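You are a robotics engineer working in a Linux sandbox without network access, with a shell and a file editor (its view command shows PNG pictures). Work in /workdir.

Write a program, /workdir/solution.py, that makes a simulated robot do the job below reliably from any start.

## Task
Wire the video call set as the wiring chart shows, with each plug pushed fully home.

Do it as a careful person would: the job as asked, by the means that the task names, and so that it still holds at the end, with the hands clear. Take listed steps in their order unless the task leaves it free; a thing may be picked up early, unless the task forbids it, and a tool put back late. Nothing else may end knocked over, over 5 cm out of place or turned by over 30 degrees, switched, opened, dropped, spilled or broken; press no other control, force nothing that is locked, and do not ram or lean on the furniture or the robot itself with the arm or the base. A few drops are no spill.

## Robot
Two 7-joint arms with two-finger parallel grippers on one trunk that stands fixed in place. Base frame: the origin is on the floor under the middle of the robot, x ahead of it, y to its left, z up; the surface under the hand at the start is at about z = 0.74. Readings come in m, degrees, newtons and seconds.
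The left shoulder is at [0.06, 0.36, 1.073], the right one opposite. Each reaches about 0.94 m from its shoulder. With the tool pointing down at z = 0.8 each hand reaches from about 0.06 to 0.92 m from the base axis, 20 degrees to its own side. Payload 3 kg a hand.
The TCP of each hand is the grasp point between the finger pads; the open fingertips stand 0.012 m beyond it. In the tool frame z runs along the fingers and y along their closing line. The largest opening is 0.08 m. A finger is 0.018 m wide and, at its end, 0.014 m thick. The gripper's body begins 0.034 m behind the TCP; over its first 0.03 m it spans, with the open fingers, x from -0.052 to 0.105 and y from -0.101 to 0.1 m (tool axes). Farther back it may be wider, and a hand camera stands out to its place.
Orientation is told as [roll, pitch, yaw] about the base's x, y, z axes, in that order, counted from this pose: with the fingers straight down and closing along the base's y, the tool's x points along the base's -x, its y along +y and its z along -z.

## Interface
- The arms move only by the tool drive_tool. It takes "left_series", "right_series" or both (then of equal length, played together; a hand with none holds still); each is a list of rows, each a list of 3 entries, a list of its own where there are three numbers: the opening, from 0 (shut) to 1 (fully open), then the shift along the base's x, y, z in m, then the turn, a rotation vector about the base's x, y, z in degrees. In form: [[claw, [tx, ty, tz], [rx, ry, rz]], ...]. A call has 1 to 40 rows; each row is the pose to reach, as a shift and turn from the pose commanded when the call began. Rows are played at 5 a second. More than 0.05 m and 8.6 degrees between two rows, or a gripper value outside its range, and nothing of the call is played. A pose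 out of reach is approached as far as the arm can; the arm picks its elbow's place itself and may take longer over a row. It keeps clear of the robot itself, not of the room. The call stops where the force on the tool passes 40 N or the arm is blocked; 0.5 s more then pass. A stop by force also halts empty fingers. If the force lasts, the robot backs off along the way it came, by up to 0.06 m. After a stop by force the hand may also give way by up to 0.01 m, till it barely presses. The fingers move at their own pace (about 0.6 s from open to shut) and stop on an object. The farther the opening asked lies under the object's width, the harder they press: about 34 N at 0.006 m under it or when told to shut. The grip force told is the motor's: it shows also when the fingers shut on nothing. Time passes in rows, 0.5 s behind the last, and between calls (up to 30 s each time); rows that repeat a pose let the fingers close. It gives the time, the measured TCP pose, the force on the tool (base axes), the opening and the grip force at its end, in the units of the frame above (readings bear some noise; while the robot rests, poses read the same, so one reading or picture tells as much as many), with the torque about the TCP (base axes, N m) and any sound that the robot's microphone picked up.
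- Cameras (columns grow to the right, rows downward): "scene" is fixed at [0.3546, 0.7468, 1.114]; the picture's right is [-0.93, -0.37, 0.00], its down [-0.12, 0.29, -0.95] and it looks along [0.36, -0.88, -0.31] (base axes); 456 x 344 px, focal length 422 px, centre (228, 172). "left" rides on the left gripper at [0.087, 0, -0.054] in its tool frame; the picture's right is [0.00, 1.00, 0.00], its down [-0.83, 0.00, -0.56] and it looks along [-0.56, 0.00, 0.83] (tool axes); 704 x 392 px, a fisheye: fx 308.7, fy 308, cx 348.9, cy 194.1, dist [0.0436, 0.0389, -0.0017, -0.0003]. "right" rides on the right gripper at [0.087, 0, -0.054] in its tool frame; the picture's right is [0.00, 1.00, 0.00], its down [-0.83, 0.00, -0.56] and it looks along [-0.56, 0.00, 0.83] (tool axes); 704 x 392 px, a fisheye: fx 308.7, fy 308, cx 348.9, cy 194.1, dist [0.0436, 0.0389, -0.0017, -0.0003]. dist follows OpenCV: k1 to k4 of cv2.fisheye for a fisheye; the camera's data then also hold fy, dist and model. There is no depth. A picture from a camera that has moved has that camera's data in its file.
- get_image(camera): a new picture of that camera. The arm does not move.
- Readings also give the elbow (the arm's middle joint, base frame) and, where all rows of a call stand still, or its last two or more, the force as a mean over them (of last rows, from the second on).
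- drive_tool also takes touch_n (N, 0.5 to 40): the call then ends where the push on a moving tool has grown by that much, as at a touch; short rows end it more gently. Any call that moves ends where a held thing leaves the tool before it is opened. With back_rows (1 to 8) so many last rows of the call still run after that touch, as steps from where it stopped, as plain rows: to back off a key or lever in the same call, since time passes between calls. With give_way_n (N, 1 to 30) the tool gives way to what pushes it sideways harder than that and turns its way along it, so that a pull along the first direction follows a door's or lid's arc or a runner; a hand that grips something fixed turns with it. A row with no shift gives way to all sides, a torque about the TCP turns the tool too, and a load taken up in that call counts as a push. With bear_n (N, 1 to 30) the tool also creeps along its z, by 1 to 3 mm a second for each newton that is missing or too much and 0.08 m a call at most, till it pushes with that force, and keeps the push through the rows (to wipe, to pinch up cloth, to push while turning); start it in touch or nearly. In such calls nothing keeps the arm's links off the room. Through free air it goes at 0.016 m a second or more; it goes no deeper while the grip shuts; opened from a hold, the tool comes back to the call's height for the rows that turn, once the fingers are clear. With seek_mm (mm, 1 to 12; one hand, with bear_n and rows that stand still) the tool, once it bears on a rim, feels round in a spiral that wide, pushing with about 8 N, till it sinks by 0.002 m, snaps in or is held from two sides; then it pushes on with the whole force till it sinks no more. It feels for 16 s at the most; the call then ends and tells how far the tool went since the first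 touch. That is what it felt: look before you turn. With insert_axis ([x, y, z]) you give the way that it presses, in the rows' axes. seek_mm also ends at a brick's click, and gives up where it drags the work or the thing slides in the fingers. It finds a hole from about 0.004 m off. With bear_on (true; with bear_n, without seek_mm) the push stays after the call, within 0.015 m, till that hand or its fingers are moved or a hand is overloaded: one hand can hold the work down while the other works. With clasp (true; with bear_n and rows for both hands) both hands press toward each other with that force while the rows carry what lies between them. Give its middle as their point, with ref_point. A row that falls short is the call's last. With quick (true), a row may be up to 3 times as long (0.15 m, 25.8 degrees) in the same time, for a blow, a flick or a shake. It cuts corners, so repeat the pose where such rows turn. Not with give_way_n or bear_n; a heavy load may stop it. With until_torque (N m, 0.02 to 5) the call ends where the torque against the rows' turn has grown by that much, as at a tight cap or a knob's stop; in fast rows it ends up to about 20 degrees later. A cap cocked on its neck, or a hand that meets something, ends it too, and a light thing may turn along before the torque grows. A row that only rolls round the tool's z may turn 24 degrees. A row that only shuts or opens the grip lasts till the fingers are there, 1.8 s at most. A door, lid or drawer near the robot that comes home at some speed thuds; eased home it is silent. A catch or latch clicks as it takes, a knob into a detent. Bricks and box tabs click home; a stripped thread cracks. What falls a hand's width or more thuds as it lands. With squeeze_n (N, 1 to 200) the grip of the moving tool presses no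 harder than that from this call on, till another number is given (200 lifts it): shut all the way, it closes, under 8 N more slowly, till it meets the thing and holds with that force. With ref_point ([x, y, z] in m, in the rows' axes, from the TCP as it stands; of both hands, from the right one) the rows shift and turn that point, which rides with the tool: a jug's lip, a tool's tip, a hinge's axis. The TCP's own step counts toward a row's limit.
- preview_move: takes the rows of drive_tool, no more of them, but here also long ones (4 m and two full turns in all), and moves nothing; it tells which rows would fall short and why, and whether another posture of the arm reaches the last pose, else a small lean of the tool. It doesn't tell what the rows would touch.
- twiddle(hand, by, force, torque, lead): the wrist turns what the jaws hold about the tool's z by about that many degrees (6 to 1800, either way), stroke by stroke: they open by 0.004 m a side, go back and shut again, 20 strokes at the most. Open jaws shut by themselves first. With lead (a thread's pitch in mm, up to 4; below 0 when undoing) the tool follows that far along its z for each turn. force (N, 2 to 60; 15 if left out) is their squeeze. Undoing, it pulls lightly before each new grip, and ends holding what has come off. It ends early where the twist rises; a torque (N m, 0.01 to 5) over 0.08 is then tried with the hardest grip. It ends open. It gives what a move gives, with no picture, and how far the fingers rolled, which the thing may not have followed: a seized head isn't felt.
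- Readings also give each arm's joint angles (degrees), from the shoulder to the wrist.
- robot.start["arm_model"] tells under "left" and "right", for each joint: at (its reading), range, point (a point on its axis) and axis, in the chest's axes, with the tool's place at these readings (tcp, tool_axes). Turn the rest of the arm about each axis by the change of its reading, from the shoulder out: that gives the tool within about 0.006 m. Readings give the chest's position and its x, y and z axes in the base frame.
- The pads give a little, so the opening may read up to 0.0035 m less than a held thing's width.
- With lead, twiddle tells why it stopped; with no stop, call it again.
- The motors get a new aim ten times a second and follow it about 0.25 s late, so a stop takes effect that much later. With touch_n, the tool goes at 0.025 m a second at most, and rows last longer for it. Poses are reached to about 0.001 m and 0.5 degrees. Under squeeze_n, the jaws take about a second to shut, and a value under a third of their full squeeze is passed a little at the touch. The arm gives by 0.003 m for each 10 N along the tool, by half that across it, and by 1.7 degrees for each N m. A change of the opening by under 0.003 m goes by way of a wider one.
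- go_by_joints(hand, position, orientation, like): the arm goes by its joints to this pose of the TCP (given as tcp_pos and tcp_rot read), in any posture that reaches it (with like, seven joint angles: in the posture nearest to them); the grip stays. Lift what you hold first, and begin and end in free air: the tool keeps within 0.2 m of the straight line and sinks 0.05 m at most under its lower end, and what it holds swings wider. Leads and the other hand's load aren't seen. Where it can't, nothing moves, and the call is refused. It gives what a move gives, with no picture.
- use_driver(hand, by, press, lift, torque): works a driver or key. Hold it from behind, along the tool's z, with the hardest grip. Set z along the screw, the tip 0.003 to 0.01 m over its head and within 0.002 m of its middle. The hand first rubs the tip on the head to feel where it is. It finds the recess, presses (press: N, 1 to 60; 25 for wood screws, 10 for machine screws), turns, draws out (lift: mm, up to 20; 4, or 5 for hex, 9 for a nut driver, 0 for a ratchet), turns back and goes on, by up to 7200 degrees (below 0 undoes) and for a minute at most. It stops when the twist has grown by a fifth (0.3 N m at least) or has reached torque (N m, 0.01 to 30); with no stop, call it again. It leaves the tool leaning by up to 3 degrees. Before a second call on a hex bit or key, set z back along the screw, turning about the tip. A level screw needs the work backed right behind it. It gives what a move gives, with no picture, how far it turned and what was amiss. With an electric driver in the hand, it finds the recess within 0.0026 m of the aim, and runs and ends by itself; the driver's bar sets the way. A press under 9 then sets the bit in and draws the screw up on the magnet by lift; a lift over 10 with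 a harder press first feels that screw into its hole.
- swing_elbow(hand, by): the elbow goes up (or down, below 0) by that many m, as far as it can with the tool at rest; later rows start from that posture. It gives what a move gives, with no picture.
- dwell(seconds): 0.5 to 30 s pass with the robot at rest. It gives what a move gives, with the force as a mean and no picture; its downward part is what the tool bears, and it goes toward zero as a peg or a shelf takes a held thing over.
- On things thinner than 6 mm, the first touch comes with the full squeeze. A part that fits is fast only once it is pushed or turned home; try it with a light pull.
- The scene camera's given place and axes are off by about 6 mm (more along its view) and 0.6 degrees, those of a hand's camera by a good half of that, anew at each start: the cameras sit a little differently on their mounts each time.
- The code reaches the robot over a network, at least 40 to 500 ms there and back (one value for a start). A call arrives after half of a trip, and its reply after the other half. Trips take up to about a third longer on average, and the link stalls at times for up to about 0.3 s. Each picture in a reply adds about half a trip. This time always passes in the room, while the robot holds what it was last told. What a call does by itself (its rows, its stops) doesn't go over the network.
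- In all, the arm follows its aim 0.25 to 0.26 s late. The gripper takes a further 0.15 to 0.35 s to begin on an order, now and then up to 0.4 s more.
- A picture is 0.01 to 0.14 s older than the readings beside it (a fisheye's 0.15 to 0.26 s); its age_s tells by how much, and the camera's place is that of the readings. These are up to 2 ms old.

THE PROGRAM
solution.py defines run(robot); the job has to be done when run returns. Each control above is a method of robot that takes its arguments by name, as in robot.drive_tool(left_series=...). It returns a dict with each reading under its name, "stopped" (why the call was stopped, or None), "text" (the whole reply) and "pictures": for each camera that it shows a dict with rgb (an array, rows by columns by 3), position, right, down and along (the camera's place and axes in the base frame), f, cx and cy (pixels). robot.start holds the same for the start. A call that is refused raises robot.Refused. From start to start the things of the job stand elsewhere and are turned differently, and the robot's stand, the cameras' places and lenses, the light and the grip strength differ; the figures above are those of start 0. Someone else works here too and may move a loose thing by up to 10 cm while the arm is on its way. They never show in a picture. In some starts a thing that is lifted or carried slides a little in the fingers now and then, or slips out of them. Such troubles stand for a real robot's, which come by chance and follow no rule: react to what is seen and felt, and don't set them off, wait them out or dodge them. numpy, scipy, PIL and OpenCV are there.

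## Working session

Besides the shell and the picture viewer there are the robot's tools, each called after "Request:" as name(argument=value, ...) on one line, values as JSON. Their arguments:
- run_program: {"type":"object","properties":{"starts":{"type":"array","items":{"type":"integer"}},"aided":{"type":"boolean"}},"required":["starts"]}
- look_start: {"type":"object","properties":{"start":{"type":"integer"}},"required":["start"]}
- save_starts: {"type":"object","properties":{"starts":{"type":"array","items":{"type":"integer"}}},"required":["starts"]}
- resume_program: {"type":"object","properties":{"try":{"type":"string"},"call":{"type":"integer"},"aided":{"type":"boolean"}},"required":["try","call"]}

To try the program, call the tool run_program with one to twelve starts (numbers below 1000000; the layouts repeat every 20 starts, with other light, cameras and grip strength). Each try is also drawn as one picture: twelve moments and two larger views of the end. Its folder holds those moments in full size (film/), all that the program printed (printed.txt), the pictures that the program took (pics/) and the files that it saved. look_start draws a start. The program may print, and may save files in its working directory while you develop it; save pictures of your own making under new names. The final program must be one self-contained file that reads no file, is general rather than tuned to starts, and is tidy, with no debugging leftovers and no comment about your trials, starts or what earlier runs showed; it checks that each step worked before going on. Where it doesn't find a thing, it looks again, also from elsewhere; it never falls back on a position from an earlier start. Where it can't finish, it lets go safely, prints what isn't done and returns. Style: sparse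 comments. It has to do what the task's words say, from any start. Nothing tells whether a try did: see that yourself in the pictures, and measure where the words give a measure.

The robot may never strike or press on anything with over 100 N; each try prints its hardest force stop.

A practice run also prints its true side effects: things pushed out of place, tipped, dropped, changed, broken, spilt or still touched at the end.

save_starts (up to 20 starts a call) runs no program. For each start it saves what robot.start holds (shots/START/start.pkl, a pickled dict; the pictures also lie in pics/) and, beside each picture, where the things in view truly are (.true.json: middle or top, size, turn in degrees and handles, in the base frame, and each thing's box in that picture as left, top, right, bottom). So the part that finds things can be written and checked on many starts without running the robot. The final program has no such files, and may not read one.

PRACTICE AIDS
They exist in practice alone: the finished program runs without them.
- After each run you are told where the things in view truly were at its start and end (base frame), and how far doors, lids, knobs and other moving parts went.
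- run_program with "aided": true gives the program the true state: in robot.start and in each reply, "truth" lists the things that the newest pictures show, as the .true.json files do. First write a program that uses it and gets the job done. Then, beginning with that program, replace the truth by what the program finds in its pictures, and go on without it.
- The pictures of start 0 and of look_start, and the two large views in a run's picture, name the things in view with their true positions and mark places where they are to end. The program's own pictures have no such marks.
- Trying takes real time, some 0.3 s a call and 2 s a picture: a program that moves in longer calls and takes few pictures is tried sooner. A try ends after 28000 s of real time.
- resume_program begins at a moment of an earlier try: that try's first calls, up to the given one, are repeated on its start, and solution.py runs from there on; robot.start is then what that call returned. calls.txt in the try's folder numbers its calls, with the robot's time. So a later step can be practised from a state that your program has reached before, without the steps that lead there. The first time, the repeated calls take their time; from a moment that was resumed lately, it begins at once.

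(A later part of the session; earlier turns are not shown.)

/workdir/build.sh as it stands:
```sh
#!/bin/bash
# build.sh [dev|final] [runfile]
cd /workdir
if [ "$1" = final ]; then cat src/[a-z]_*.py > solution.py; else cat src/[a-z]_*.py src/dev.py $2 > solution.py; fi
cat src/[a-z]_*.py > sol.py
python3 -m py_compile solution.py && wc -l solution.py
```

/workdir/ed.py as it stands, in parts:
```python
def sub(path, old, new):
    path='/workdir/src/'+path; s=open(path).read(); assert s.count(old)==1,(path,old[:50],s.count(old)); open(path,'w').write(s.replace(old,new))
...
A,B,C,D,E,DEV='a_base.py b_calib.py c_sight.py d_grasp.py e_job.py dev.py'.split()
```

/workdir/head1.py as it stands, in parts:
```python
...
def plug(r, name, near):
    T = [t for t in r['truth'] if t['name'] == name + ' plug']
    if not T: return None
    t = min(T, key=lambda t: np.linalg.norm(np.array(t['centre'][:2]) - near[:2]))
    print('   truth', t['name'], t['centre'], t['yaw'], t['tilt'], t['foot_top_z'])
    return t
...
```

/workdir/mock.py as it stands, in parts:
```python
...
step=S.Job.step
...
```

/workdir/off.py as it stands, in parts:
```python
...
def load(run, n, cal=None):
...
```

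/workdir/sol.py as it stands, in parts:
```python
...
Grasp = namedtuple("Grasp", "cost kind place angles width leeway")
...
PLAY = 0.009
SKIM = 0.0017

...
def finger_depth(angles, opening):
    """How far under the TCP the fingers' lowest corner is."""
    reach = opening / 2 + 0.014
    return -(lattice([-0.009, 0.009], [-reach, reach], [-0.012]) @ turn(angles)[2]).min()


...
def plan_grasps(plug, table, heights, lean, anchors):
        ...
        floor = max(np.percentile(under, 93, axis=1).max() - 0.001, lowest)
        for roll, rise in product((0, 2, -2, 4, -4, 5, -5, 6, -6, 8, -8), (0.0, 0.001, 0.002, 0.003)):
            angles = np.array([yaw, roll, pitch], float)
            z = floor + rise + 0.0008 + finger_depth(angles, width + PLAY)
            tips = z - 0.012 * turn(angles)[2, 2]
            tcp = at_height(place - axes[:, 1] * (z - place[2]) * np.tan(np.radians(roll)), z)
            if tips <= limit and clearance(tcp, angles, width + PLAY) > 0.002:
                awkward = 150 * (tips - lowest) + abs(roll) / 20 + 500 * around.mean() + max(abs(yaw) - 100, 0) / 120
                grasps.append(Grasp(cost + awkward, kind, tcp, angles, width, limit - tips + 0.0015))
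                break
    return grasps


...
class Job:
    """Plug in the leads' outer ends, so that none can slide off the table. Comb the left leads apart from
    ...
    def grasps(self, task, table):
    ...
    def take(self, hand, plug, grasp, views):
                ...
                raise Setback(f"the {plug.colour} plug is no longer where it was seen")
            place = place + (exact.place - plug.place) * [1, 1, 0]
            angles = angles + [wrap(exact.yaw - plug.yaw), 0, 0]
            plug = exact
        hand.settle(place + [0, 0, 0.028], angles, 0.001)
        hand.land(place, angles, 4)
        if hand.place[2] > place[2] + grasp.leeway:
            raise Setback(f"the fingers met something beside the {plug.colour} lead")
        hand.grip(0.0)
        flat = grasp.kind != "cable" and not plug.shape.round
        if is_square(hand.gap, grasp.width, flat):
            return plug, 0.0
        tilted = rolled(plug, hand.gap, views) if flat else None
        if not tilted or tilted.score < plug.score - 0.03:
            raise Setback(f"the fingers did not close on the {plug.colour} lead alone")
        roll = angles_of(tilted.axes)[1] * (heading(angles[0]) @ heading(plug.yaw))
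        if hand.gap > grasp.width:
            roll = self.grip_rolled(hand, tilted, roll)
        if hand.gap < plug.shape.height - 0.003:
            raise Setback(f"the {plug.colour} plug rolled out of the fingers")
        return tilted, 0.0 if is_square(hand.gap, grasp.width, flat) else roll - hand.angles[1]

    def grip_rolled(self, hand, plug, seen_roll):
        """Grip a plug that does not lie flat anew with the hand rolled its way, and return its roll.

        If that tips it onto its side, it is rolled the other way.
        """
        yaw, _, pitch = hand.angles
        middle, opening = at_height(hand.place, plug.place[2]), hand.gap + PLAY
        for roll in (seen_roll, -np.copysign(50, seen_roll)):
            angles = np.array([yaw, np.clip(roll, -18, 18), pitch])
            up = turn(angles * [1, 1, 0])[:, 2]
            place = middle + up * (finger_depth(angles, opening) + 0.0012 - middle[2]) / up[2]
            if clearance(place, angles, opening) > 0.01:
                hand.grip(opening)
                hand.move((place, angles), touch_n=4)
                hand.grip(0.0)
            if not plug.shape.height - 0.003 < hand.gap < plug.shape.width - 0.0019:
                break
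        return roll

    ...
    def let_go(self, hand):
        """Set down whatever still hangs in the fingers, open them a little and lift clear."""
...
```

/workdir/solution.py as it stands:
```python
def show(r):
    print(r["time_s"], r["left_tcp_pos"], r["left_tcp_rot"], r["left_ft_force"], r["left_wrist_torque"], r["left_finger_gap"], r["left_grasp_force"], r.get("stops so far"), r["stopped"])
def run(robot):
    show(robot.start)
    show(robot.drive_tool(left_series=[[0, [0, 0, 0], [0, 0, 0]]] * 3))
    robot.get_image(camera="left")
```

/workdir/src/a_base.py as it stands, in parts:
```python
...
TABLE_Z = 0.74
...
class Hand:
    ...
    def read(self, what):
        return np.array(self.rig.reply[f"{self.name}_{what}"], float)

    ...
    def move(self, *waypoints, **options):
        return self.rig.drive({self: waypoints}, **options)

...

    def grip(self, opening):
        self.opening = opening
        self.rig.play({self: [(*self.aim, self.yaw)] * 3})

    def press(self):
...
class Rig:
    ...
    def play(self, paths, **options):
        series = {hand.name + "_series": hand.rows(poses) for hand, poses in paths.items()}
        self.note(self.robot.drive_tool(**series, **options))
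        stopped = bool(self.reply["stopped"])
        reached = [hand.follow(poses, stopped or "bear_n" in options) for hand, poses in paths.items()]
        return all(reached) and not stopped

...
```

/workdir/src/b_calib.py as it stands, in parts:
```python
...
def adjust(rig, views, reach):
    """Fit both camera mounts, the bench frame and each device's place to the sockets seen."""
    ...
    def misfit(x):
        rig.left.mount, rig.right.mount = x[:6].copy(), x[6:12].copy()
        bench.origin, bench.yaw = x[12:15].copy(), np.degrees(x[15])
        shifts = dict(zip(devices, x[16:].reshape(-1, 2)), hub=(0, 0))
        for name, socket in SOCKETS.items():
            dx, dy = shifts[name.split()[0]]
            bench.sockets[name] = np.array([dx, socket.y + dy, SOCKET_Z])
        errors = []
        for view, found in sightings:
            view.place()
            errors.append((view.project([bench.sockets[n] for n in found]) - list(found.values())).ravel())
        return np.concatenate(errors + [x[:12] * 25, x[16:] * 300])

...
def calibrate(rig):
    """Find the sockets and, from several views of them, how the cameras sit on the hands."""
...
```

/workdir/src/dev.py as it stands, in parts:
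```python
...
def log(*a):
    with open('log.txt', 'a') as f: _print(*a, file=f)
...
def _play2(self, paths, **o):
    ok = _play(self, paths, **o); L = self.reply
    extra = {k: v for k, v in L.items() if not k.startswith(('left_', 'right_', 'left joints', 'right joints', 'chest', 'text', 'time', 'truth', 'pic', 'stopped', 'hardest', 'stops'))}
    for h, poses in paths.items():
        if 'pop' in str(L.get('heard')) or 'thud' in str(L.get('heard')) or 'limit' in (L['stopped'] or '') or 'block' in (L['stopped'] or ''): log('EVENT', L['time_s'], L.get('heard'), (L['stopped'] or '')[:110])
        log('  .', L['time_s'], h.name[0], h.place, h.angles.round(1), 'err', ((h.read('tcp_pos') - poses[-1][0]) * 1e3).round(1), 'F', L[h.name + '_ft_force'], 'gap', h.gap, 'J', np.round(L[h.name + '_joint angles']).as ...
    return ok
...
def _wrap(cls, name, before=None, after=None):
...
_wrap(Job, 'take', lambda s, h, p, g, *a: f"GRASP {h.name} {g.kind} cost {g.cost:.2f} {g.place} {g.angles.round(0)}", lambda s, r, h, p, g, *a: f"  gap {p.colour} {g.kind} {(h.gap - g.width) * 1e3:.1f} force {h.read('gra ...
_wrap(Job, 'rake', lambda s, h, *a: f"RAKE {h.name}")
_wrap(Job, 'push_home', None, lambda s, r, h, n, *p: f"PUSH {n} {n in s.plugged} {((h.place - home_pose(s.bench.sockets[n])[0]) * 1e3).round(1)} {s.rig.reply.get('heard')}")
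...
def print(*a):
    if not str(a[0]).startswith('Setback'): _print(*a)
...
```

```bash
cd /workdir && cp sol_final3.py solution.py
cat > dur.py <<'EOF'
import sys,glob,re
for d in sys.argv[1:]:
    L=[l.split() for l in open(glob.glob(f'runs/{d}')[0]+'/calls.txt')]
    t=[0]+[float(l[1]) for l in L]
    s=' '.join({'dri':'%.1f'%(t[i+1]-t[i]),'get':'g','pre':'p','swi':'','go_':'J'}[l[3][:3]] for i,l in enumerate(L))
    print(d)
    for part in re.sub(' +',' ',s).split('g g')[1:-1]:
        m=re.match(r" (p )*([\d.]+ )+g [\d.]+ g (p )+([\d.]+ ){1,2}g 2.\d (1.[012] ){0,2}(2.[789]|3.[01]) (1.[4-9]|2.0) ",part)
        if not m: print('   ',re.sub(r"^ (p )*([\d.]+ )+g [\d.]+ g",'T',part))
EOF
python3 dur.py 044_start155 045_start162 045_start163 045_start166 045_start167
```

```text
044_start155
    T 4.6 2.2 3.0 1.3 2.6 
    T 5.6 3.3 4.0 1.2 2.3 
    T p 4.7 g 1.8 1.0 2.8 1.6 5.1 1.4 1.4 1.0 4.2 1.6 1.4 2.1 2.4 
     5.2 2.8 2.9 4.6 4.7 4.6 1.9 1.8 1.4 2.3 1.4 2.1 2.2 
     4.9 2.8 4.6 4.7 4.6 1.8 1.4 2.1 2.2 
     4.8 2.8 4.6 4.7 4.6 1.8 1.4 2.1 2.2 
    T p 2.6 1.1 1.0 2.8 1.7 p 7.2 2.1 1.6 1.6 1.9 3.6 
    T p 2.5 1.0 2.8 1.5 p 11.5 2.0 1.4 1.8 1.8 3.6 
045_start162
    T p 3.8 g 2.0 1.0 2.8 1.3 4.4 1.5 1.4 1.0 4.7 1.6 1.3 1.8 2.4 
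    T p 4.1 g 1.9 2.7 1.6 3.3 3.2 1.4 1.3 9.3 1.5 1.4 1.8 2.4 
    T p 4.2 g 1.9 1.0 0.9 2.8 1.6 4.6 1.3 1.4 1.0 4.2 1.6 1.3 1.8 2.4 
     4.6 2.8 2.7 4.6 3.6 1.8 1.8 1.3 1.8 1.4 1.9 2.4 
     4.6 2.8 2.8 4.5 3.5 1.8 1.8 1.4 1.9 1.4 2.0 2.4 
     4.6 2.8 2.9 4.6 4.5 4.2 1.8 1.7 1.4 2.2 1.3 2.0 2.2 
    T p 4.5 g 1.9 1.0 0.9 2.8 1.6 3.0 2.7 1.4 1.4 0.9 1.0 1.0 4.0 1.4 1.4 1.9 3.4 
    T p 4.3 1.0 2.8 1.6 p 10.1 2.0 1.8 1.5 1.8 4.8 
    T p 2.4 g 1.9 0.9 2.8 1.6 3.0 1.4 1.3 1.0 3.8 1.6 1.4 1.9 2.8 
    T p 3.1 g 1.7 1.0 2.8 1.6 3.8 1.4 1.3 1.0 1.0 3.9 1.4 1.3 2.0 3.0 
045_start163
    T 4.8 3.5 p 3.5 1.0 2.4 1.5 2.0 4.2 
    T 4.6 2.3 3.8 1.2 2.3 
    T p 3.6 g 2.0 0.9 1.0 2.7 1.6 p 5.1 2.0 1.5 1.7 2.0 5.0 
    T p 3.8 g 2.3 0.9 2.8 1.6 4.4 1.3 1.4 1.0 0.9 5.2 1.5 1.4 2.2 2.5 
    T p 4.3 g 1.9 0.9 2.9 1.6 4.7 1.4 1.4 5.0 1.6 1.3 2.0 2.4 
    T p 4.0 g 1.8 1.0 2.8 1.5 4.6 1.4 1.4 0.9 1.0 0.9 4.0 1.6 1.4 1.9 2.6 
    T p 3.6 1.0 0.9 1.0 2.8 1.5 p 8.1 2.0 1.5 1.6 2.0 4.9 
     4.8 2.8 2.8 3.5 1.7 1.8 1.4 1.9 1.4 2.2 2.5 
     4.9 2.8 2.7 3.8 1.8 1.7 1.4 2.2 1.3 2.2 2.6 
     4.8 2.7 2.8 4.6 4.5 2.3 1.8 1.8 1.3 2.2 1.3 2.2 2.2 
    T p 3.5 g 1.9 2.8 5.9 1.8 1.6 1.9 5.0 
    T p 3.8 g 2.0 0.9 1.0 2.7 1.4 4.2 1.3 1.4 4.2 1.6 1.4 1.7 3.2 
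    T p 3.6 g 2.2 1.0 2.3 1.5 4.0 1.4 1.3 1.0 4.0 1.4 1.4 1.9 2.6 
    T p 4.0 g 1.9 2.8 1.7 4.4 1.4 1.3 11.5 1.5 1.4 2.0 2.5 
    T p 2.4 1.0 2.7 1.8 p 8.2 2.0 1.5 1.6 1.9 3.0 
045_start166
    T 5.1 2.9 4.2 1.5 2.4 
    T 4.1 2.4 2.1 1.3 2.4 
    T 7.0 2.4 4.1 1.4 2.4 
    T p 4.2 1.2 1.2 1.2 3.0 1.8 p 6.8 2.1 2.0 1.8 2.3 5.0 
     5.2 2.9 3.0 4.8 4.9 2.0 1.9 1.8 2.3 1.6 2.3 2.6 
     4.9 2.9 4.8 4.8 2.5 1.9 1.6 2.4 2.5 
    T p 4.2 g 2.6 2.4 1.8 2.5 4.8 
    T p 4.4 g 2.4 1.3 2.9 1.6 5.0 1.5 1.6 1.2 1.1 1.2 3.9 1.8 1.6 1.9 3.2 
045_start167
     5.0 3.0 3.0 4.7 4.8 2.3 1.9 2.0 1.6 2.3 1.8 2.1 2.6 
     5.3 3.0 4.8 4.7 4.8 2.0 1.5 2.4 2.4 
     5.1 3.0 4.7 4.8 4.8 1.9 1.6 2.3 2.4 
    T p 4.1 1.1 3.0 1.8 p 11.0 2.1 1.6 1.7 2.2 5.0 
    T p 3.2 1.3 3.0 1.7 p 6.3 2.2 1.6 1.7 2.0 4.1 
```

```bash
cd /workdir && cat > fs3.py <<'EOF'
from fs import *
for r in rows:
    if r['ctx'].startswith('RAKE') and ('bear_n' in r['rest'] or "'touch_n': 6" in r['rest']) and int(r['run'][:3]) in (13,23,25,28,35):
        q=r['prev']
        print(r['run'],r['t'],r['stop'],r['rest'][:9],'x %.3f->%.3f low %.1f->%.1f pitch %.0f'%(q['p'][0],r['p'][0],q['low']*1e3,r['low']*1e3,r['a'][2]),'NOTOK' in r['rest'])
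C=[r for r in rows if "'touch_n': 7" in r['rest'] and int(r['run'][:3])>=23]
print('comb low bench',np.percentile([r['low']*1e3 for r in C],[0,1,2,5,10,50,90,98,100]).round(1))
print('comb touch stops low',np.sort([round(r['low']*1e3,1) for r in C if re.search(r"\(%s\w+ hand\): the force on the tool changed"%r['h'],r['rest'])]))
EOF
python3 fs3.py; cat ed.py; grep -n "squeeze\|def drive_tool" mock.py
```

```text
013_start21 114.3 40 {'bear_n' x -0.015->-0.073 low 10.7->10.1 pitch -13 True
013_start23 600.3 0 {'bear_n' x -0.018->-0.089 low 11.6->11.4 pitch -10 False
013_start25 1538.5 0 {'bear_n' x -0.085->-0.159 low 13.1->10.3 pitch -10 False
013_start26 75.5 0 {'bear_n' x -0.017->-0.088 low 11.5->11.7 pitch -10 False
013_start26 201.3 40 {'bear_n' x -0.096->-0.099 low 11.7->11.6 pitch -10 True
013_start26 681.6 40 {'bear_n' x -0.018->-0.024 low 11.6->11.7 pitch -23 True
013_start26 707.3 40 {'bear_n' x -0.018->-0.024 low 11.5->11.6 pitch -23 True
013_start26 767.6 40 {'bear_n' x -0.017->-0.053 low 11.8->11.7 pitch -17 True
013_start26 797.3 0 {'touch_n x -0.026->-0.102 low 2.6->2.5 pitch -10 False
013_start27 514.6 0 {'touch_n x -0.020->-0.096 low 3.4->3.3 pitch -10 False
013_start27 753.4 0 {'bear_n' x -0.219->-0.218 low 10.4->10.1 pitch -10 False
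013_start27 778.0 0 {'bear_n' x -0.220->-0.217 low 9.9->10.3 pitch -10 False
013_start28 142.2 0 {'touch_n x -0.032->-0.107 low 2.9->3.6 pitch -10 False
013_start28 177.1 0 {'bear_n' x -0.015->-0.088 low 13.3->5.2 pitch -10 False
013_start30 113.5 40 {'bear_n' x -0.018->-0.043 low 11.9->11.8 pitch -19 True
013_start32 547.6 40 {'bear_n' x -0.017->-0.067 low 12.3->9.4 pitch -15 True
013_start32 575.5 0 {'bear_n' x -0.029->-0.098 low 3.1->0.5 pitch -11 False
013_start35 127.5 0 {'bear_n' x -0.016->-0.090 low 11.7->11.7 pitch -10 False
013_start35 813.2 40 {'bear_n' x -0.017->-0.024 low 11.9->12.5 pitch -22 True
013_start35 835.1 40 {'bear_n' x -0.016->-0.032 low 12.7->10.7 pitch -21 True
013_start35 859.2 0 {'touch_n x -0.030->-0.105 low 1.4->1.1 pitch -10 False
013_start37 467.8 0 {'bear_n' x -0.017->-0.089 low 12.0->12.1 pitch -10 False
013_start39 523.7 0 {'touch_n x -0.016->-0.092 low 1.6->1.7 pitch -10 False
023_start40 70.6 0 {'bear_n' x -0.018->-0.088 low 12.1->12.1 pitch -10 False
023_start40 323.4 0 {'touch_n x -0.065->-0.141 low 1.9->2.0 pitch -10 False
023_start43 148.2 0 {'touch_n x -0.042->-0.117 low 1.6->0.7 pitch -10 False
023_start43 176.3 0 {'bear_n' x -0.018->-0.085 low 8.4->0.3 pitch -10 False
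023_start43 412.1 0 {'bear_n' x -0.120->-0.191 low 12.9->0.3 pitch -10 True
023_start44 68.4 0 {'touch_n x -0.021->-0.072 low 1.2->1.1 pitch -14 True
023_start44 95.9 0 {'bear_n' x -0.018->-0.088 low 12.8->12.8 pitch -10 False
023_start44 124.9 0 {'bear_n' x -0.017->-0.088 low 12.7->13.3 pitch -10 False
023_start44 366.0 0 {'bear_n' x -0.089->-0.160 low 10.5->1.0 pitch -10 False
023_start44 498.0 0 {'bear_n' x -0.017->-0.087 low 13.0->1.1 pitch -10 True
023_start44 521.5 0 {'bear_n' x -0.018->-0.088 low 13.1->1.4 pitch -10 True
023_start44 772.5 0 {'bear_n' x -0.202->-0.220 low 12.8->13.6 pitch -11 False
023_start49 747.7 40 {'bear_n' x -0.018->-0.052 low 12.3->4.9 pitch -17 True
023_start50 128.1 0 {'bear_n' x -0.017->-0.085 low 10.1->0.5 pitch -10 True
023_start51 437.3 0 {'touch_n x -0.044->-0.120 low 2.9->1.8 pitch -10 False
023_start53 347.1 40 {'bear_n' x -0.017->-0.043 low 12.3->12.3 pitch -19 True
023_start53 373.9 0 {'bear_n' x -0.028->-0.096 low 7.3->0.5 pitch -10 False
023_start55 119.8 0 {'bear_n' x -0.018->-0.089 low 11.8->3.3 pitch -10 False
025_start61 85.8 0 {'bear_n' x -0.015->-0.085 low 8.8->0.0 pitch -10 True
025_start64 79.4 0 {'touch_n x -0.021->-0.090 low 0.1->0.1 pitch -11 True
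025_start64 153.0 0 {'bear_n' x -0.018->-0.085 low 9.4->0.1 pitch -10 True
025_start66 74.6 0 {'bear_n' x -0.016->-0.085 low 8.8->-0.5 pitch -10 True
025_start66 202.5 0 {'bear_n' x -0.110->-0.183 low 11.6->-0.4 pitch -10 True
025_start68 127.2 0 {'touch_n x -0.031->-0.107 low 1.6->1.5 pitch -10 False
025_start68 159.4 0 {'bear_n' x -0.017->-0.087 low 12.3->3.4 pitch -10 False
025_start78 116.4 0 {'bear_n' x -0.016->-0.089 low 11.7->11.8 pitch -10 False
028_start80 75.6 0 {'bear_n' x -0.016->-0.085 low 11.1->0.6 pitch -10 True
028_start80 351.3 0 {'touch_n x -0.065->-0.141 low 1.9->1.4 pitch -10 False
028_start83 72.4 0 {'bear_n' x -0.017->-0.085 low 5.5->0.7 pitch -11 False
028_start88 112.1 0 {'touch_n x -0.032->-0.107 low 2.0->2.1 pitch -10 False
028_start88 144.2 0 {'bear_n' x -0.017->-0.083 low 12.5->0.6 pitch -10 True
028_start88 177.0 0 {'bear_n' x -0.016->-0.086 low 12.6->0.8 pitch -11 True
028_start90 148.3 0 {'bear_n' x -0.016->-0.085 low 5.5->-0.1 pitch -10 False
028_start95 133.1 40 {'bear_n' x -0.017->-0.090 low 11.7->10.2 pitch -10 True
035_start120 61.6 0 {'bear_n' x -0.017->-0.085 low 10.7->0.5 pitch -10 True
035_start120 304.1 0 {'touch_n x -0.065->-0.141 low 2.0->2.6 pitch -10 False
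035_start121 67.9 0 {'bear_n' x -0.015->-0.086 low 9.7->0.4 pitch -10 True
035_start122 371.0 0 {'touch_n x -0.029->-0.105 low 2.9->3.1 pitch -10 False
035_start123 65.1 0 {'bear_n' x -0.016->-0.086 low 3.3->0.6 pitch -10 False
035_start124 67.9 0 {'touch_n x -0.021->-0.030 low 1.6->0.8 pitch -21 True
035_start124 97.6 0 {'touch_n x -0.034->-0.109 low 1.9->2.2 pitch -10 False
035_start124 168.9 0 {'bear_n' x -0.017->-0.085 low 9.5->-0.2 pitch -11 True
035_start125 798.5 0 {'bear_n' x -0.236->-0.218 low 10.3->10.4 pitch -10 False
035_start126 65.6 0 {'bear_n' x -0.016->-0.085 low 8.6->0.7 pitch -10 True
035_start126 694.0 0 {'bear_n' x -0.308->-0.220 low 4.0->4.4 pitch -10 False
035_start126 1016.0 0 {'bear_n' x -0.139->-0.209 low 4.7->4.3 pitch -11 False
035_start128 116.3 0 {'touch_n x -0.032->-0.107 low 2.4->2.3 pitch -10 False
035_start128 146.7 0 {'bear_n' x -0.017->-0.087 low 12.7->3.3 pitch -10 False
035_start130 129.5 0 {'bear_n' x -0.017->-0.086 low 6.8->-0.2 pitch -10 False
comb low bench [-0.1  0.3  0.4  0.6  0.8  1.7  2.5  3.   4. ]
comb touch stops low [0.4 0.6 0.6 0.8 0.9 0.9 1.  1.  1.  1.1 1.1 1.1 1.2 1.3 1.4 1.6 1.7 1.8
 2.1 2.4 2.5 2.6 2.6 2.8 2.8 2.9 2.9 2.9 3.  3.  3.2]
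def sub(path, old, new):
    path='/workdir/src/'+path; s=open(path).read(); assert s.count(old)==1,(path,old[:50],s.count(old)); open(path,'w').write(s.replace(old,new))
def between(path, a, b, new):
    path='/workdir/src/'+path; s=open(path).read(); i=s.index(a); j=s.index(b,i) if b else len(s); open(path,'w').write(s[:i]+new+s[j:])
A,B,C,D,E,DEV='a_base.py b_calib.py c_sight.py d_grasp.py e_job.py dev.py'.split()
15:    def drive_tool(s,left_series=None,right_series=None,**o):
```

```bash
cd /workdir && python3 - <<'EOF'
from ed import *
sub(A,'''    def grip(self, opening):
        self.opening = opening
        self.rig.play({self: [(*self.aim, self.yaw)] * 3})
''','''    def grip(self, opening, squeeze_n=200):
        self.opening = opening
        self.rig.play({self: [(*self.aim, self.yaw)] * 3}, squeeze_n=squeeze_n)

    def pinch(self, width):
        """Shut the fingers gently, as they may wedge on a cable, and firmly only once they are down to this width."""
        self.grip(0.0, squeeze_n=6)
        if self.gap < width + 0.001:
            self.grip(0.0)
''')
sub(B,"return np.concatenate(errors + [x[:12] * 25, x[16:] * 300])","return np.concatenate(errors + [x[:12] * 25, (x[14:15] - TABLE_Z) * 3000, x[16:] * 300])")
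sub(D,"SKIM = 0.0017","SKIM = 0.002")
sub(D,'''                grasps.append(Grasp(cost + awkward, kind, tcp, angles, width, limit - tips + 0.0015))
''','''                spare = min((limit - tips) / 3, 0.001)
                leeway = limit - tips - spare + 0.0015
                grasps.append(Grasp(cost + awkward, kind, tcp + [0, 0, spare], angles, width, leeway))
''')
sub(E,'''        hand.grip(0.0)
        flat = grasp.kind''','''        hand.pinch(grasp.width)
        flat = grasp.kind''')
sub(E,'''            roll = self.grip_rolled(hand, tilted, roll)
''','''            roll = self.grip_rolled(hand, tilted, roll)
            hand.grip(0.0)
''')
sub(E,'''                hand.move((place, angles), touch_n=4)
                hand.grip(0.0)
''','''                hand.move((place, angles), touch_n=4)
                hand.pinch(plug.shape.width)
''')
sub(E,"finger_depth(angles, opening) + 0.0012 - middle[2]","finger_depth(angles, opening) + 0.0016 - middle[2]")
sub(DEV,"'gap', h.gap, 'J'","'gap', h.gap, 'J'") 
sub(DEV,"_wrap(Job, 'rake'","_wrap(Hand, 'grip', None, lambda s, r, *a, **k: f\"  . grip {a} {k} gap {s.gap} force {s.read('grasp_force')}\")\n_wrap(Job, 'rake'")
EOF
cat k3.py | head -60; cat off.py
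```

```text
import off,glob,re,json,numpy as np,sol as S
from scipy.optimize import least_squares
O=json.load(open('origins.json'))
for old,new in (('023_start55','027_start55'),('025_start78','027_start78'),('025_start68','027_start68'),('025_start66','027_start66'),('025_start74','027_start74')):
    s=int(old.split('start')[1]); n=len(glob.glob(f'runs/{old}/view*.pkl'))
    V=[off.load(old,i) for i in range(17,n+1)]
    for k,name in enumerate(('left','right')):
        obs=[]
        for v in V:
            if v.hand.name!=name: continue
            v.bench.origin=np.r_[O[str(s%20)],.74]; v.bench.yaw=0; v.place()
            for nm,so in S.SOCKETS.items():
                p=np.array([0,so.y,.026]); px=S.socket_pixel(v,nm,p,.004) if nm.startswith(('hub','power')) else None
                if px is not None: obs.append((v,p,px))
        m_old=obs[0][0].hand.mount.copy(); m_new=off.load(new,15+k).hand.mount.copy()
        def f(m):
            e=[]
            for v,p,px in obs: v.hand.mount=m; v.place(); e.append(v.project(p)-px)
            return np.ravel(e)
        best=least_squares(f,m_old,loss='soft_l1',f_scale=.4,x_scale=.001).x
        v=obs[0][0]; keep=v.tool; v.tool=(v.bench.origin+[-.15,.1,.064],S.turn([0,0,-12]),.08); v.hand.mount=best; v.place(); px=v.project([-.15,.1,0.]); E=[]
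        for m in (m_old,m_new): v.hand.mount=m; v.place(); E.append(((v.on_table(px)-[-.15,.1,0])*1e3)[:2].round(1))
        v.tool=keep
        print(s,name,len(obs),'px old/new/best',[round(float(np.median(abs(f(m)))),2) for m in (m_old,m_new,best)],'plug err old',E[0],'new',E[1])
import pickle, glob, types, numpy as np, cv2, os
os.system('cat /workdir/src/[a-z]_*.py > /workdir/sol.py')
from sol import *
np.set_printoptions(precision=4, suppress=True, linewidth=220)
def load(run, n, cal=None):
    d = pickle.load(open(f'/workdir/runs/{run}/view{n:03d}.pkl','rb'))
    c = d if cal is None else pickle.load(open(f'/workdir/runs/{run}/view{cal:03d}.pkl','rb'))
    b = Bench(); b.__dict__.update(c['bench'])
    if b.front is None or not np.isfinite(b.front): b.front, b.left, b.right = -.308, .587, -.603
    h = types.SimpleNamespace(bench=b, mount=c['mount'], name=d['name'], side=1 if d['name']=='left' else -1, base_pose=lambda: d['tool'])
    p = dict(d['pic']); p['rgb'] = cv2.imdecode(p['rgb'], 1)
    v = View(h, p); v.truth = d['truth']; v.n = n; v.tag = d.get('tag')
    return v
def nviews(run): return len(glob.glob(f'/workdir/runs/{run}/view*.pkl'))
def raw(v): return np.ascontiguousarray(v.rgb[::-1, ::-1]).astype(np.uint8)
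def mont(ims, cols, name='a', labels=None):
    H = max(i.shape[0] for i in ims); W = max(i.shape[1] for i in ims)
    out = np.zeros(((len(ims)+cols-1)//cols*(H+2), cols*(W+2), 3), np.uint8)
    for k, im in enumerate(ims):
        im = np.ascontiguousarray(np.clip(im, 0, 255).astype(np.uint8))
        if im.ndim == 2: im = np.dstack([im]*3)
        if labels: cv2.putText(im, str(labels[k]), (3, 12), 0, .4, (255, 0, 255), 1)
        r, c = divmod(k, cols); out[r*(H+2):r*(H+2)+im.shape[0], c*(W+2):c*(W+2)+im.shape[1]] = im
    cv2.imwrite(f'/workdir/v/{name}.png', out[..., ::-1])
def true_plugs(v):
    out=[]
    b=v.hand.bench
    for t in v.truth:
        if 'plug' in t['name']:
            c=t['name'].split()[0]
            out.append((c,(np.array(t['centre'])-b.origin)@b.axes, wrap(t['yaw']+90-b.yaw), t))
    return out

PAL=np.array([[0,0,0],[0,200,0],[255,0,0],[255,220,0],[255,255,255]],float)
def paint(c):
    return c@PAL+(1-c.sum(-1,keepdims=True)).clip(0,1)*np.array([90,110,160])
def drawplug(im,v,p,k=1,col=(255,0,255),off=(0,0)):
    for o in p.outlines(v): cv2.polylines(im,[(((o+.5-off)*k-.5)*16).astype(np.int32)],True,col,1,cv2.LINE_AA,4)
def crop(v,p,half=50,k=3,others=()):
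    c=np.round(v.project(p.place)).astype(int)-half
    M=np.float32([[1,0,-c[0]],[0,1,-c[1]]])
    out=[]
    for src in (v.rgb,paint(v.scores/2+.5).astype(np.float32)):
        im=cv2.resize(cv2.warpAffine(src,M,(2*half,2*half)),None,fx=k,fy=k,interpolation=cv2.INTER_CUBIC).clip(0,255).astype(np.uint8)
        for q in others: drawplug(im,v,q,k,(0,255,255),c)
        drawplug(im,v,p,k,off=c); out.append(im[::-1,::-1])
    return out
def tplug(c,p,yaw):
    return Plug(c,p+heading(yaw)*(BOOT-SHAPES[c].tip)/2,turn([yaw,0,0]))
```

```bash
cd /workdir; cat > k5.py <<'EOF'
import off,json,types,numpy as np,sol as S
O=json.load(open('origins.json'))
for s in range(120,132):
    run=f'035_start{s}'
    V=[off.load(run,i,15) for i in range(1,15)]
    b=V[0].bench; old=b.origin.copy(); oy=b.yaw
    H={n:off.load(run,k).hand for n,k in (('left',15),('right',16))}
    M={n:h.mount.copy() for n,h in H.items()}
    for v in V: v.bench=b; v.hand=H[v.hand.name]
    rig=types.SimpleNamespace(bench=b,**H)
    e,c=S.adjust(rig,V,.004)
    t=np.r_[O[str(s%20)],.74]
    print(s,'old',((old-t)*1e3).round(1),'new',((b.origin-t)*1e3).round(1),'yaw',round(oy,2),round(b.yaw,2),'err',round(e,2),[((H[n].mount-M[n])*1e3).round(1).tolist() for n in H][0])
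EOF
python3 k5.py; cat > q.py <<'EOF'

def _go(robot):
    job = Job(robot); calibrate(job.rig)
    for _ in range(3):
        try: job.step()
        except Setback as e: log('SETBACK', e)
        for h in job.rig.hands: job.let_go(h)
_run = _go
EOF
./build.sh dev && python3 mock.py 4 >/dev/null; grep -c CRASH /tmp/mock/log.txt; ./build.sh dev q.py
```

```text
120 old [ 0.1 -0.1 -0.2] new [-0.  -0.1 -0. ] yaw 0.03 0.03 err 0.18 [0.0, 0.2, -0.2, -0.5, 0.0, -0.0]
121 old [ 0.2 -0.4 -0.2] new [ 0.1 -0.4 -0. ] yaw -0.02 -0.04 err 0.17 [0.0, 0.2, -0.2, -0.4, -0.1, -0.0]
122 old [-0.3 -0.4  0.1] new [-0.3 -0.4  0. ] yaw 0.03 0.04 err 0.15 [0.1, -0.0, 0.1, -0.1, 0.2, 0.1]
123 old [ 0.1 -0.4 -0.3] new [-0.1 -0.3 -0.1] yaw 0.07 0.08 err 0.16 [0.0, 0.2, -0.3, -0.3, 0.0, 0.0]
124 old [-0.3 -0.4  0.2] new [-0.2 -0.4  0. ] yaw -0.05 -0.05 err 0.12 [0.0, -0.1, 0.1, 0.2, 0.1, -0.0]
125 old [-0.7 -0.1  1.6] new [-0.3 -0.1  0.6] yaw 0.06 0.06 err 0.18 [0.0, -0.9, 0.9, 1.7, 0.2, 0.2]
126 old [ 0.1  0.2 -0.2] new [-0.   0.2 -0. ] yaw 0.04 0.04 err 0.14 [-0.0, -0.0, -0.2, 0.4, -0.2, 0.1]
127 old [-0.4 -0.1  0.6] new [-0.2 -0.1  0.1] yaw 0.05 0.04 err 0.1 [-0.2, -0.5, 0.4, 1.2, -0.6, 0.2]
128 old [ 0.4 -0.4 -0.7] new [ 0.2 -0.4 -0.1] yaw -0.0 0.01 err 0.23 [0.1, 0.8, -0.5, -2.1, 0.2, 0.1]
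129 old [-0.6  0.1  0.2] new [-0.6  0.1  0. ] yaw -0.04 -0.06 err 0.05 [-0.0, -0.3, 0.1, 0.6, -0.1, 0.0]
130 old [-0.2 -0.1  0.4] new [-0.  -0.1  0. ] yaw -0.04 -0.06 err 0.14 [0.0, -0.2, 0.3, 0.4, -0.0, -0.2]
131 old [-0.2 -0.3 -0.3] new [-0.2 -0.2 -0. ] yaw 0.05 0.04 err 0.11 [0.0, 0.3, -0.1, -0.5, -0.0, -0.1]
1472 solution.py
0
1480 solution.py
```

Request:
run_program(starts=[153,156,159])

```text
start 153: the program ran to its end; ended at 191 s after 113 calls; force stops 0; side effects: none; picture: runs/050_start153/film.png
truly, at the start (base frame, m): black lead middle [0.649, 0.011, 0.743]; black plug middle [0.664, -0.25, 0.746], turned -177.0 degrees; black plug middle [0.634, 0.272, 0.746], turned 3.0 degrees; green lead middle [0.56, 0.105, 0.743]; green plug middle [0.585, -0.157, 0.746], turned -175.0 degrees; green plug middle [0.535, 0.368, 0.746], turned 5.0 degrees; red lead middle [0.617, -0.078, 0.743]; red plug middle [0.623, 0.183, 0.746], turned -1.0 degrees; red plug middle [0.611, -0.34, 0.746], turned 179.0 degrees; yellow lead middle [0.561, -0.202, 0.743]; yellow plug middle [0.533, 0.06, 0.746], turned 6.0 degrees; yellow plug middle [0.589, -0.464, 0.746], turned -174.0 degrees; white lead middle [0.484, -0.04, 0.743]; white plug middle [0.494, 0.222, 0.746], turned -2.0 degrees; white plug middle [0.473, -0.301, 0.746], turned 178.0 degrees
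truly, at the end (base frame, m): black lead middle [0.622, 0.127, 0.748]; black plug middle [0.646, -0.125, 0.746], turned -162.0 degrees; black plug middle [0.731, 0.315, 0.766], turned -90.0 degrees; green lead middle [0.56, 0.105, 0.743]; green plug middle [0.585, -0.157, 0.746], turned -175.0 degrees; green plug middle [0.535, 0.368, 0.746], turned 5.0 degrees; red lead middle [0.617, -0.078, 0.743]; red plug middle [0.623, 0.183, 0.746], turned -1.0 degrees; red plug middle [0.611, -0.34, 0.746], turned 179.0 degrees; yellow lead middle [0.571, -0.155, 0.747]; yellow plug middle [0.531, 0.095, 0.746], turned -4.0 degrees; yellow plug middle [0.733, -0.319, 0.766], turned -90.0 degrees; white lead middle [0.564, -0.28, 0.747]; white plug middle [0.488, -0.035, 0.747], turned 8.0 degrees; white plug middle [0.731, -0.445, 0.766], turned -90.0 degrees

start 156: the program ran to its end; ended at 204 s after 107 calls; force stops 0; side effects: none; picture: runs/050_start156/film.png
truly, at the start (base frame, m): black lead middle [0.728, 0.034, 0.743]; black plug middle [0.72, -0.227, 0.746], turned 178.0 degrees; black plug middle [0.736, 0.295, 0.746], turned -2.0 degrees; green lead middle [0.605, 0.043, 0.743]; green plug middle [0.637, -0.218, 0.746], turned -171.0 degrees; green plug middle [0.556, 0.3, 0.746], turned 10.0 degrees; red lead middle [0.699, -0.232, 0.743]; red plug middle [0.679, 0.029, 0.746], turned 4.0 degrees; red plug middle [0.718, -0.493, 0.746], turned -176.0 degrees; yellow lead middle [0.564, -0.175, 0.743]; yellow plug middle [0.596, 0.084, 0.747], turned -16.0 degrees; yellow plug middle [0.551, -0.437, 0.746], turned 174.0 degrees; white lead middle [0.586, 0.023, 0.745]; white plug middle [0.614, 0.282, 0.746], turned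 -3.0 degrees; white plug middle [0.548, -0.236, 0.747], turned 169.0 degrees
truly, at the end (base frame, m): black lead middle [0.698, 0.12, 0.746]; black plug middle [0.721, -0.137, 0.746], turned -175.0 degrees; black plug middle [0.78, 0.315, 0.766], turned -90.0 degrees; green lead middle [0.645, 0.029, 0.747]; green plug middle [0.638, -0.225, 0.746], turned -176.0 degrees; green plug middle [0.783, 0.197, 0.766], turned -90.0 degrees; red lead middle [0.699, -0.232, 0.743]; red plug middle [0.679, 0.029, 0.746], turned 4.0 degrees; red plug middle [0.718, -0.493, 0.746], turned -176.0 degrees; yellow lead middle [0.619, -0.162, 0.747]; yellow plug middle [0.621, 0.077, 0.747], turned -24.0 degrees; yellow plug middle [0.782, -0.319, 0.766], turned -90.0 degrees; white lead middle [0.607, 0.02, 0.745]; white plug middle [0.636, 0.269, 0.747], turned 18.0 degrees; white plug middle [0.553, -0.235, 0.747], turned 165.0 degrees

start 159: the program ran to its end; ended at 192 s after 108 calls; force stops 0; side effects: none; picture: runs/050_start159/film.png
truly, at the start (base frame, m): black lead middle [0.672, 0.129, 0.743]; black plug middle [0.686, -0.132, 0.746], turned -177.0 degrees; black plug middle [0.658, 0.391, 0.746], turned 3.0 degrees; green lead middle [0.539, 0.137, 0.743]; green plug middle [0.561, -0.126, 0.746], turned -175.0 degrees; green plug middle [0.516, 0.4, 0.746], turned 5.0 degrees; red lead middle [0.593, 0.091, 0.743]; red plug middle [0.552, 0.349, 0.746], turned 9.0 degrees; red plug middle [0.63, -0.167, 0.746], turned -172.0 degrees; yellow lead middle [0.58, -0.02, 0.743]; yellow plug middle [0.561, 0.242, 0.746], turned 1.0 degrees; yellow plug middle [0.605, -0.283, 0.746], turned -176.0 degrees; white lead middle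 [0.49, -0.012, 0.743]; white plug middle [0.475, 0.249, 0.746], turned 3.0 degrees; white plug middle [0.504, -0.274, 0.746], turned -177.0 degrees
truly, at the end (base frame, m): black lead middle [0.622, 0.281, 0.748]; black plug middle [0.654, 0.031, 0.746], turned -161.0 degrees; black plug middle [0.73, 0.465, 0.767], turned -89.0 degrees; green lead middle [0.564, 0.205, 0.748]; green plug middle [0.548, -0.04, 0.746], turned -170.0 degrees; green plug middle [0.733, 0.347, 0.766], turned -90.0 degrees; red lead middle [0.594, 0.091, 0.743]; red plug middle [0.552, 0.349, 0.746], turned 10.0 degrees; red plug middle [0.63, -0.167, 0.746], turned -172.0 degrees; yellow lead middle [0.58, -0.02, 0.743]; yellow plug middle [0.561, 0.242, 0.746], turned 2.0 degrees; yellow plug middle [0.606, -0.283, 0.746], turned -176.0 degrees; white lead middle [0.561, -0.131, 0.747]; white plug middle [0.481, 0.113, 0.747], turned 9.0 degrees; white plug middle [0.731, -0.295, 0.765], turned -90.0 degrees; wiring chart middle [0.995, 0.078, 0.896], turned -95.0 degrees
```

```bash
cd /workdir && for s in 153 156 159; do grep -B2 -A2 "grip (0.0,) {'squeeze_n': 6}" runs/050_start$s/log.txt | sed -E 's/ J \[.*\] \{/ {/; s/\[ *[-0-9. ]+\] err/err/' | cut -c1-150; done
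```

```text
  . 67.3 r [-0.1592 -0.4178  0.0151] err [-0.2  0.  -0.3] F [0.8, -0.4, -0.1] gap 0.0245 {'touch_n': 4}   
  . 69.9 r [-0.1592 -0.4177  0.0152] err [-0.1  0.1 -0.1] F [-0.5, 0.6, -0.5] gap 0.0148 {'squeeze_n': 6}   
  . grip (0.0,) {'squeeze_n': 6} gap 0.0148 force 6.9
  . 71.1 r [-0.1592 -0.4177  0.0152] err [-0.1  0.1 -0.1] F [0.0, 0.0, -0.2] gap 0.0144 {'squeeze_n': 200}   
  . grip (0.0,) {} gap 0.0144 force 25.3
--
  . 119.0 r [-0.2745 -0.258   0.0158] err [ 0.  -0.6  0.4] F [-0.6, 0.4, -0.4] gap 0.0221 {'touch_n': 4}   
  . 121.4 r [-0.2745 -0.258   0.0158] err [ 0.  -0.4  0.2] F [0.4, 0.1, -0.6] gap 0.0123 {'squeeze_n': 6}   
  . grip (0.0,) {'squeeze_n': 6} gap 0.0123 force 7.0
  . 122.6 r [-0.2745 -0.258   0.0158] err [ 0.  -0.2  0.1] F [-0.7, 0.4, 0.0] gap 0.0114 {'squeeze_n': 200}   
  . grip (0.0,) {} gap 0.0114 force 26.7
--
  . 169.4 l [-0.1132  0.3127  0.0146] err [ 0.9 -0.5 -0.8] F [0.1, 0.8, 0.1] gap 0.0304 {'touch_n': 4}   
  . 172.0 l [-0.1133  0.3127  0.0147] err [ 0.4 -0.3 -0.4] F [0.3, -0.8, 0.5] gap 0.021 {'squeeze_n': 6}   
  . grip (0.0,) {'squeeze_n': 6} gap 0.021 force 4.5
  . 173.7 l [-0.1133  0.3127  0.0148] err [ 0.3 -0.2 -0.1] F [-0.2, 0.8, 0.2] gap 0.0204 {'squeeze_n': 200}   
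  . grip (0.0,) {} gap 0.0204 force 27.1
  . 69.3 r [-0.2457 -0.3905  0.0159] err [0.8 0.8 0.4] F [-0.4, -0.2, -0.2] gap 0.0242 {'touch_n': 4}   
  . 71.5 r [-0.2457 -0.3905  0.0158] err [0.5 0.5 0.1] F [0.0, -0.6, -0.6] gap 0.0146 {'squeeze_n': 6}   
  . grip (0.0,) {'squeeze_n': 6} gap 0.0146 force 5.3
  . 72.8 r [-0.2457 -0.3905  0.0158] err [0.3 0.3 0.1] F [-0.3, 0.4, 0.5] gap 0.0141 {'squeeze_n': 200}   
  . grip (0.0,) {} gap 0.0141 force 17.6
--
  . 120.9 l [-0.2421  0.3381  0.0156] err [-0.6  0.1  0.2] F [-0.1, -0.4, -0.2] gap 0.0215 {'touch_n': 4}   
  . 123.0 l [-0.242   0.3381  0.0157] err [-0.3  0.1  0.2] F [-1.1, -0.2, 0.4] gap 0.0111 {'squeeze_n': 6}   
  . grip (0.0,) {'squeeze_n': 6} gap 0.0111 force 4.8
  . 124.2 l [-0.242   0.3381  0.0157] err [-0.2  0.   0.1] F [-0.4, -0.3, -0.2] gap 0.0106 {'squeeze_n': 200}   
  . grip (0.0,) {} gap 0.0106 force 18.8
--
  . 175.0 l [-0.0633  0.3349  0.0187] err [-0.2 -1.   0.3] F [-0.7, 0.0, -0.4] gap 0.0302 {'touch_n': 4}   
  . 177.1 l [-0.0632  0.3348  0.0188] err [-0.  -0.7  0.3] F [-0.6, 0.9, 2.5] gap 0.021 {'squeeze_n': 6}   
  . grip (0.0,) {'squeeze_n': 6} gap 0.021 force 4.7
  . 178.4 l [-0.0633  0.3348  0.0188] err [-0.1 -0.4  0.2] F [-0.5, 0.7, 2.8] gap 0.0204 {'squeeze_n': 200}   
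  . grip (0.0,) {} gap 0.0204 force 18.6
  . 68.7 r [-0.2437 -0.3793  0.0174] err [0.  0.2 0.7] F [-0.7, -0.5, -0.2] gap 0.0215 {'touch_n': 4}   
  . 70.7 r [-0.2437 -0.3793  0.0174] err [0.  0.1 0.4] F [-0.2, 0.7, 0.5] gap 0.0123 {'squeeze_n': 6}   
  . grip (0.0,) {'squeeze_n': 6} gap 0.0123 force 6.4
  . 71.9 r [-0.2437 -0.3793  0.0175] err [0.  0.1 0.3] F [-0.5, -0.4, 0.3] gap 0.0116 {'squeeze_n': 200}   
  . grip (0.0,) {} gap 0.0116 force 21.0
--
  . 117.9 l [-0.0892  0.2807  0.0183] err [ 0.6 -0.2 -0.1] F [0.3, 0.1, 0.0] gap 0.0305 {'touch_n': 4}   
  . 119.9 l [-0.0892  0.2807  0.0184] err [ 0.4 -0.1  0. ] F [0.1, -0.5, 0.1] gap 0.0208 {'squeeze_n': 6}   
  . grip (0.0,) {'squeeze_n': 6} gap 0.0208 force 6.3
  . 121.1 l [-0.0892  0.2807  0.0184] err [ 0.2 -0.1  0. ] F [0.8, -0.3, 0.1] gap 0.0202 {'squeeze_n': 200}   
  . grip (0.0,) {} gap 0.0202 force 22.8
--
  . 170.8 l [-0.2307  0.2868  0.0159] err [ 0.3 -1.2  0.5] F [-0.3, 0.5, 0.1] gap 0.0213 {'touch_n': 4}   
  . 173.0 l [-0.2307  0.2867  0.0158] err [ 0.2 -0.8  0.2] F [-0.2, -1.6, -0.4] gap 0.0115 {'squeeze_n': 6}   
  . grip (0.0,) {'squeeze_n': 6} gap 0.0115 force 6.7
  . 174.2 l [-0.2307  0.2867  0.0157] err [ 0.1 -0.5  0. ] F [0.2, 0.0, -0.7] gap 0.0106 {'squeeze_n': 200}   
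  . grip (0.0,) {} gap 0.0106 force 24.2
```

```bash
cd /workdir && cat runs/035_*/log.txt | awk '/^  gap/ && $3!="cable" {n[$2]++; g[$2]+=$4; f+=$6; m++} END{for(k in n) print k,g[k]/n[k]; print "force",f/m}'; ./build.sh final && cp solution.py sol_final4.py && cp -r src src_v11 && md5sum solution.py && awk 'length>120' solution.py | wc -l
```

```text
red -1.23684
white -1.46154
yellow -0.761538
black -0.84375
green -1.36129
force 33.9209
1386 solution.py
9fcdcea07645e491d2fc52dbeae73ccf  solution.py
0
```

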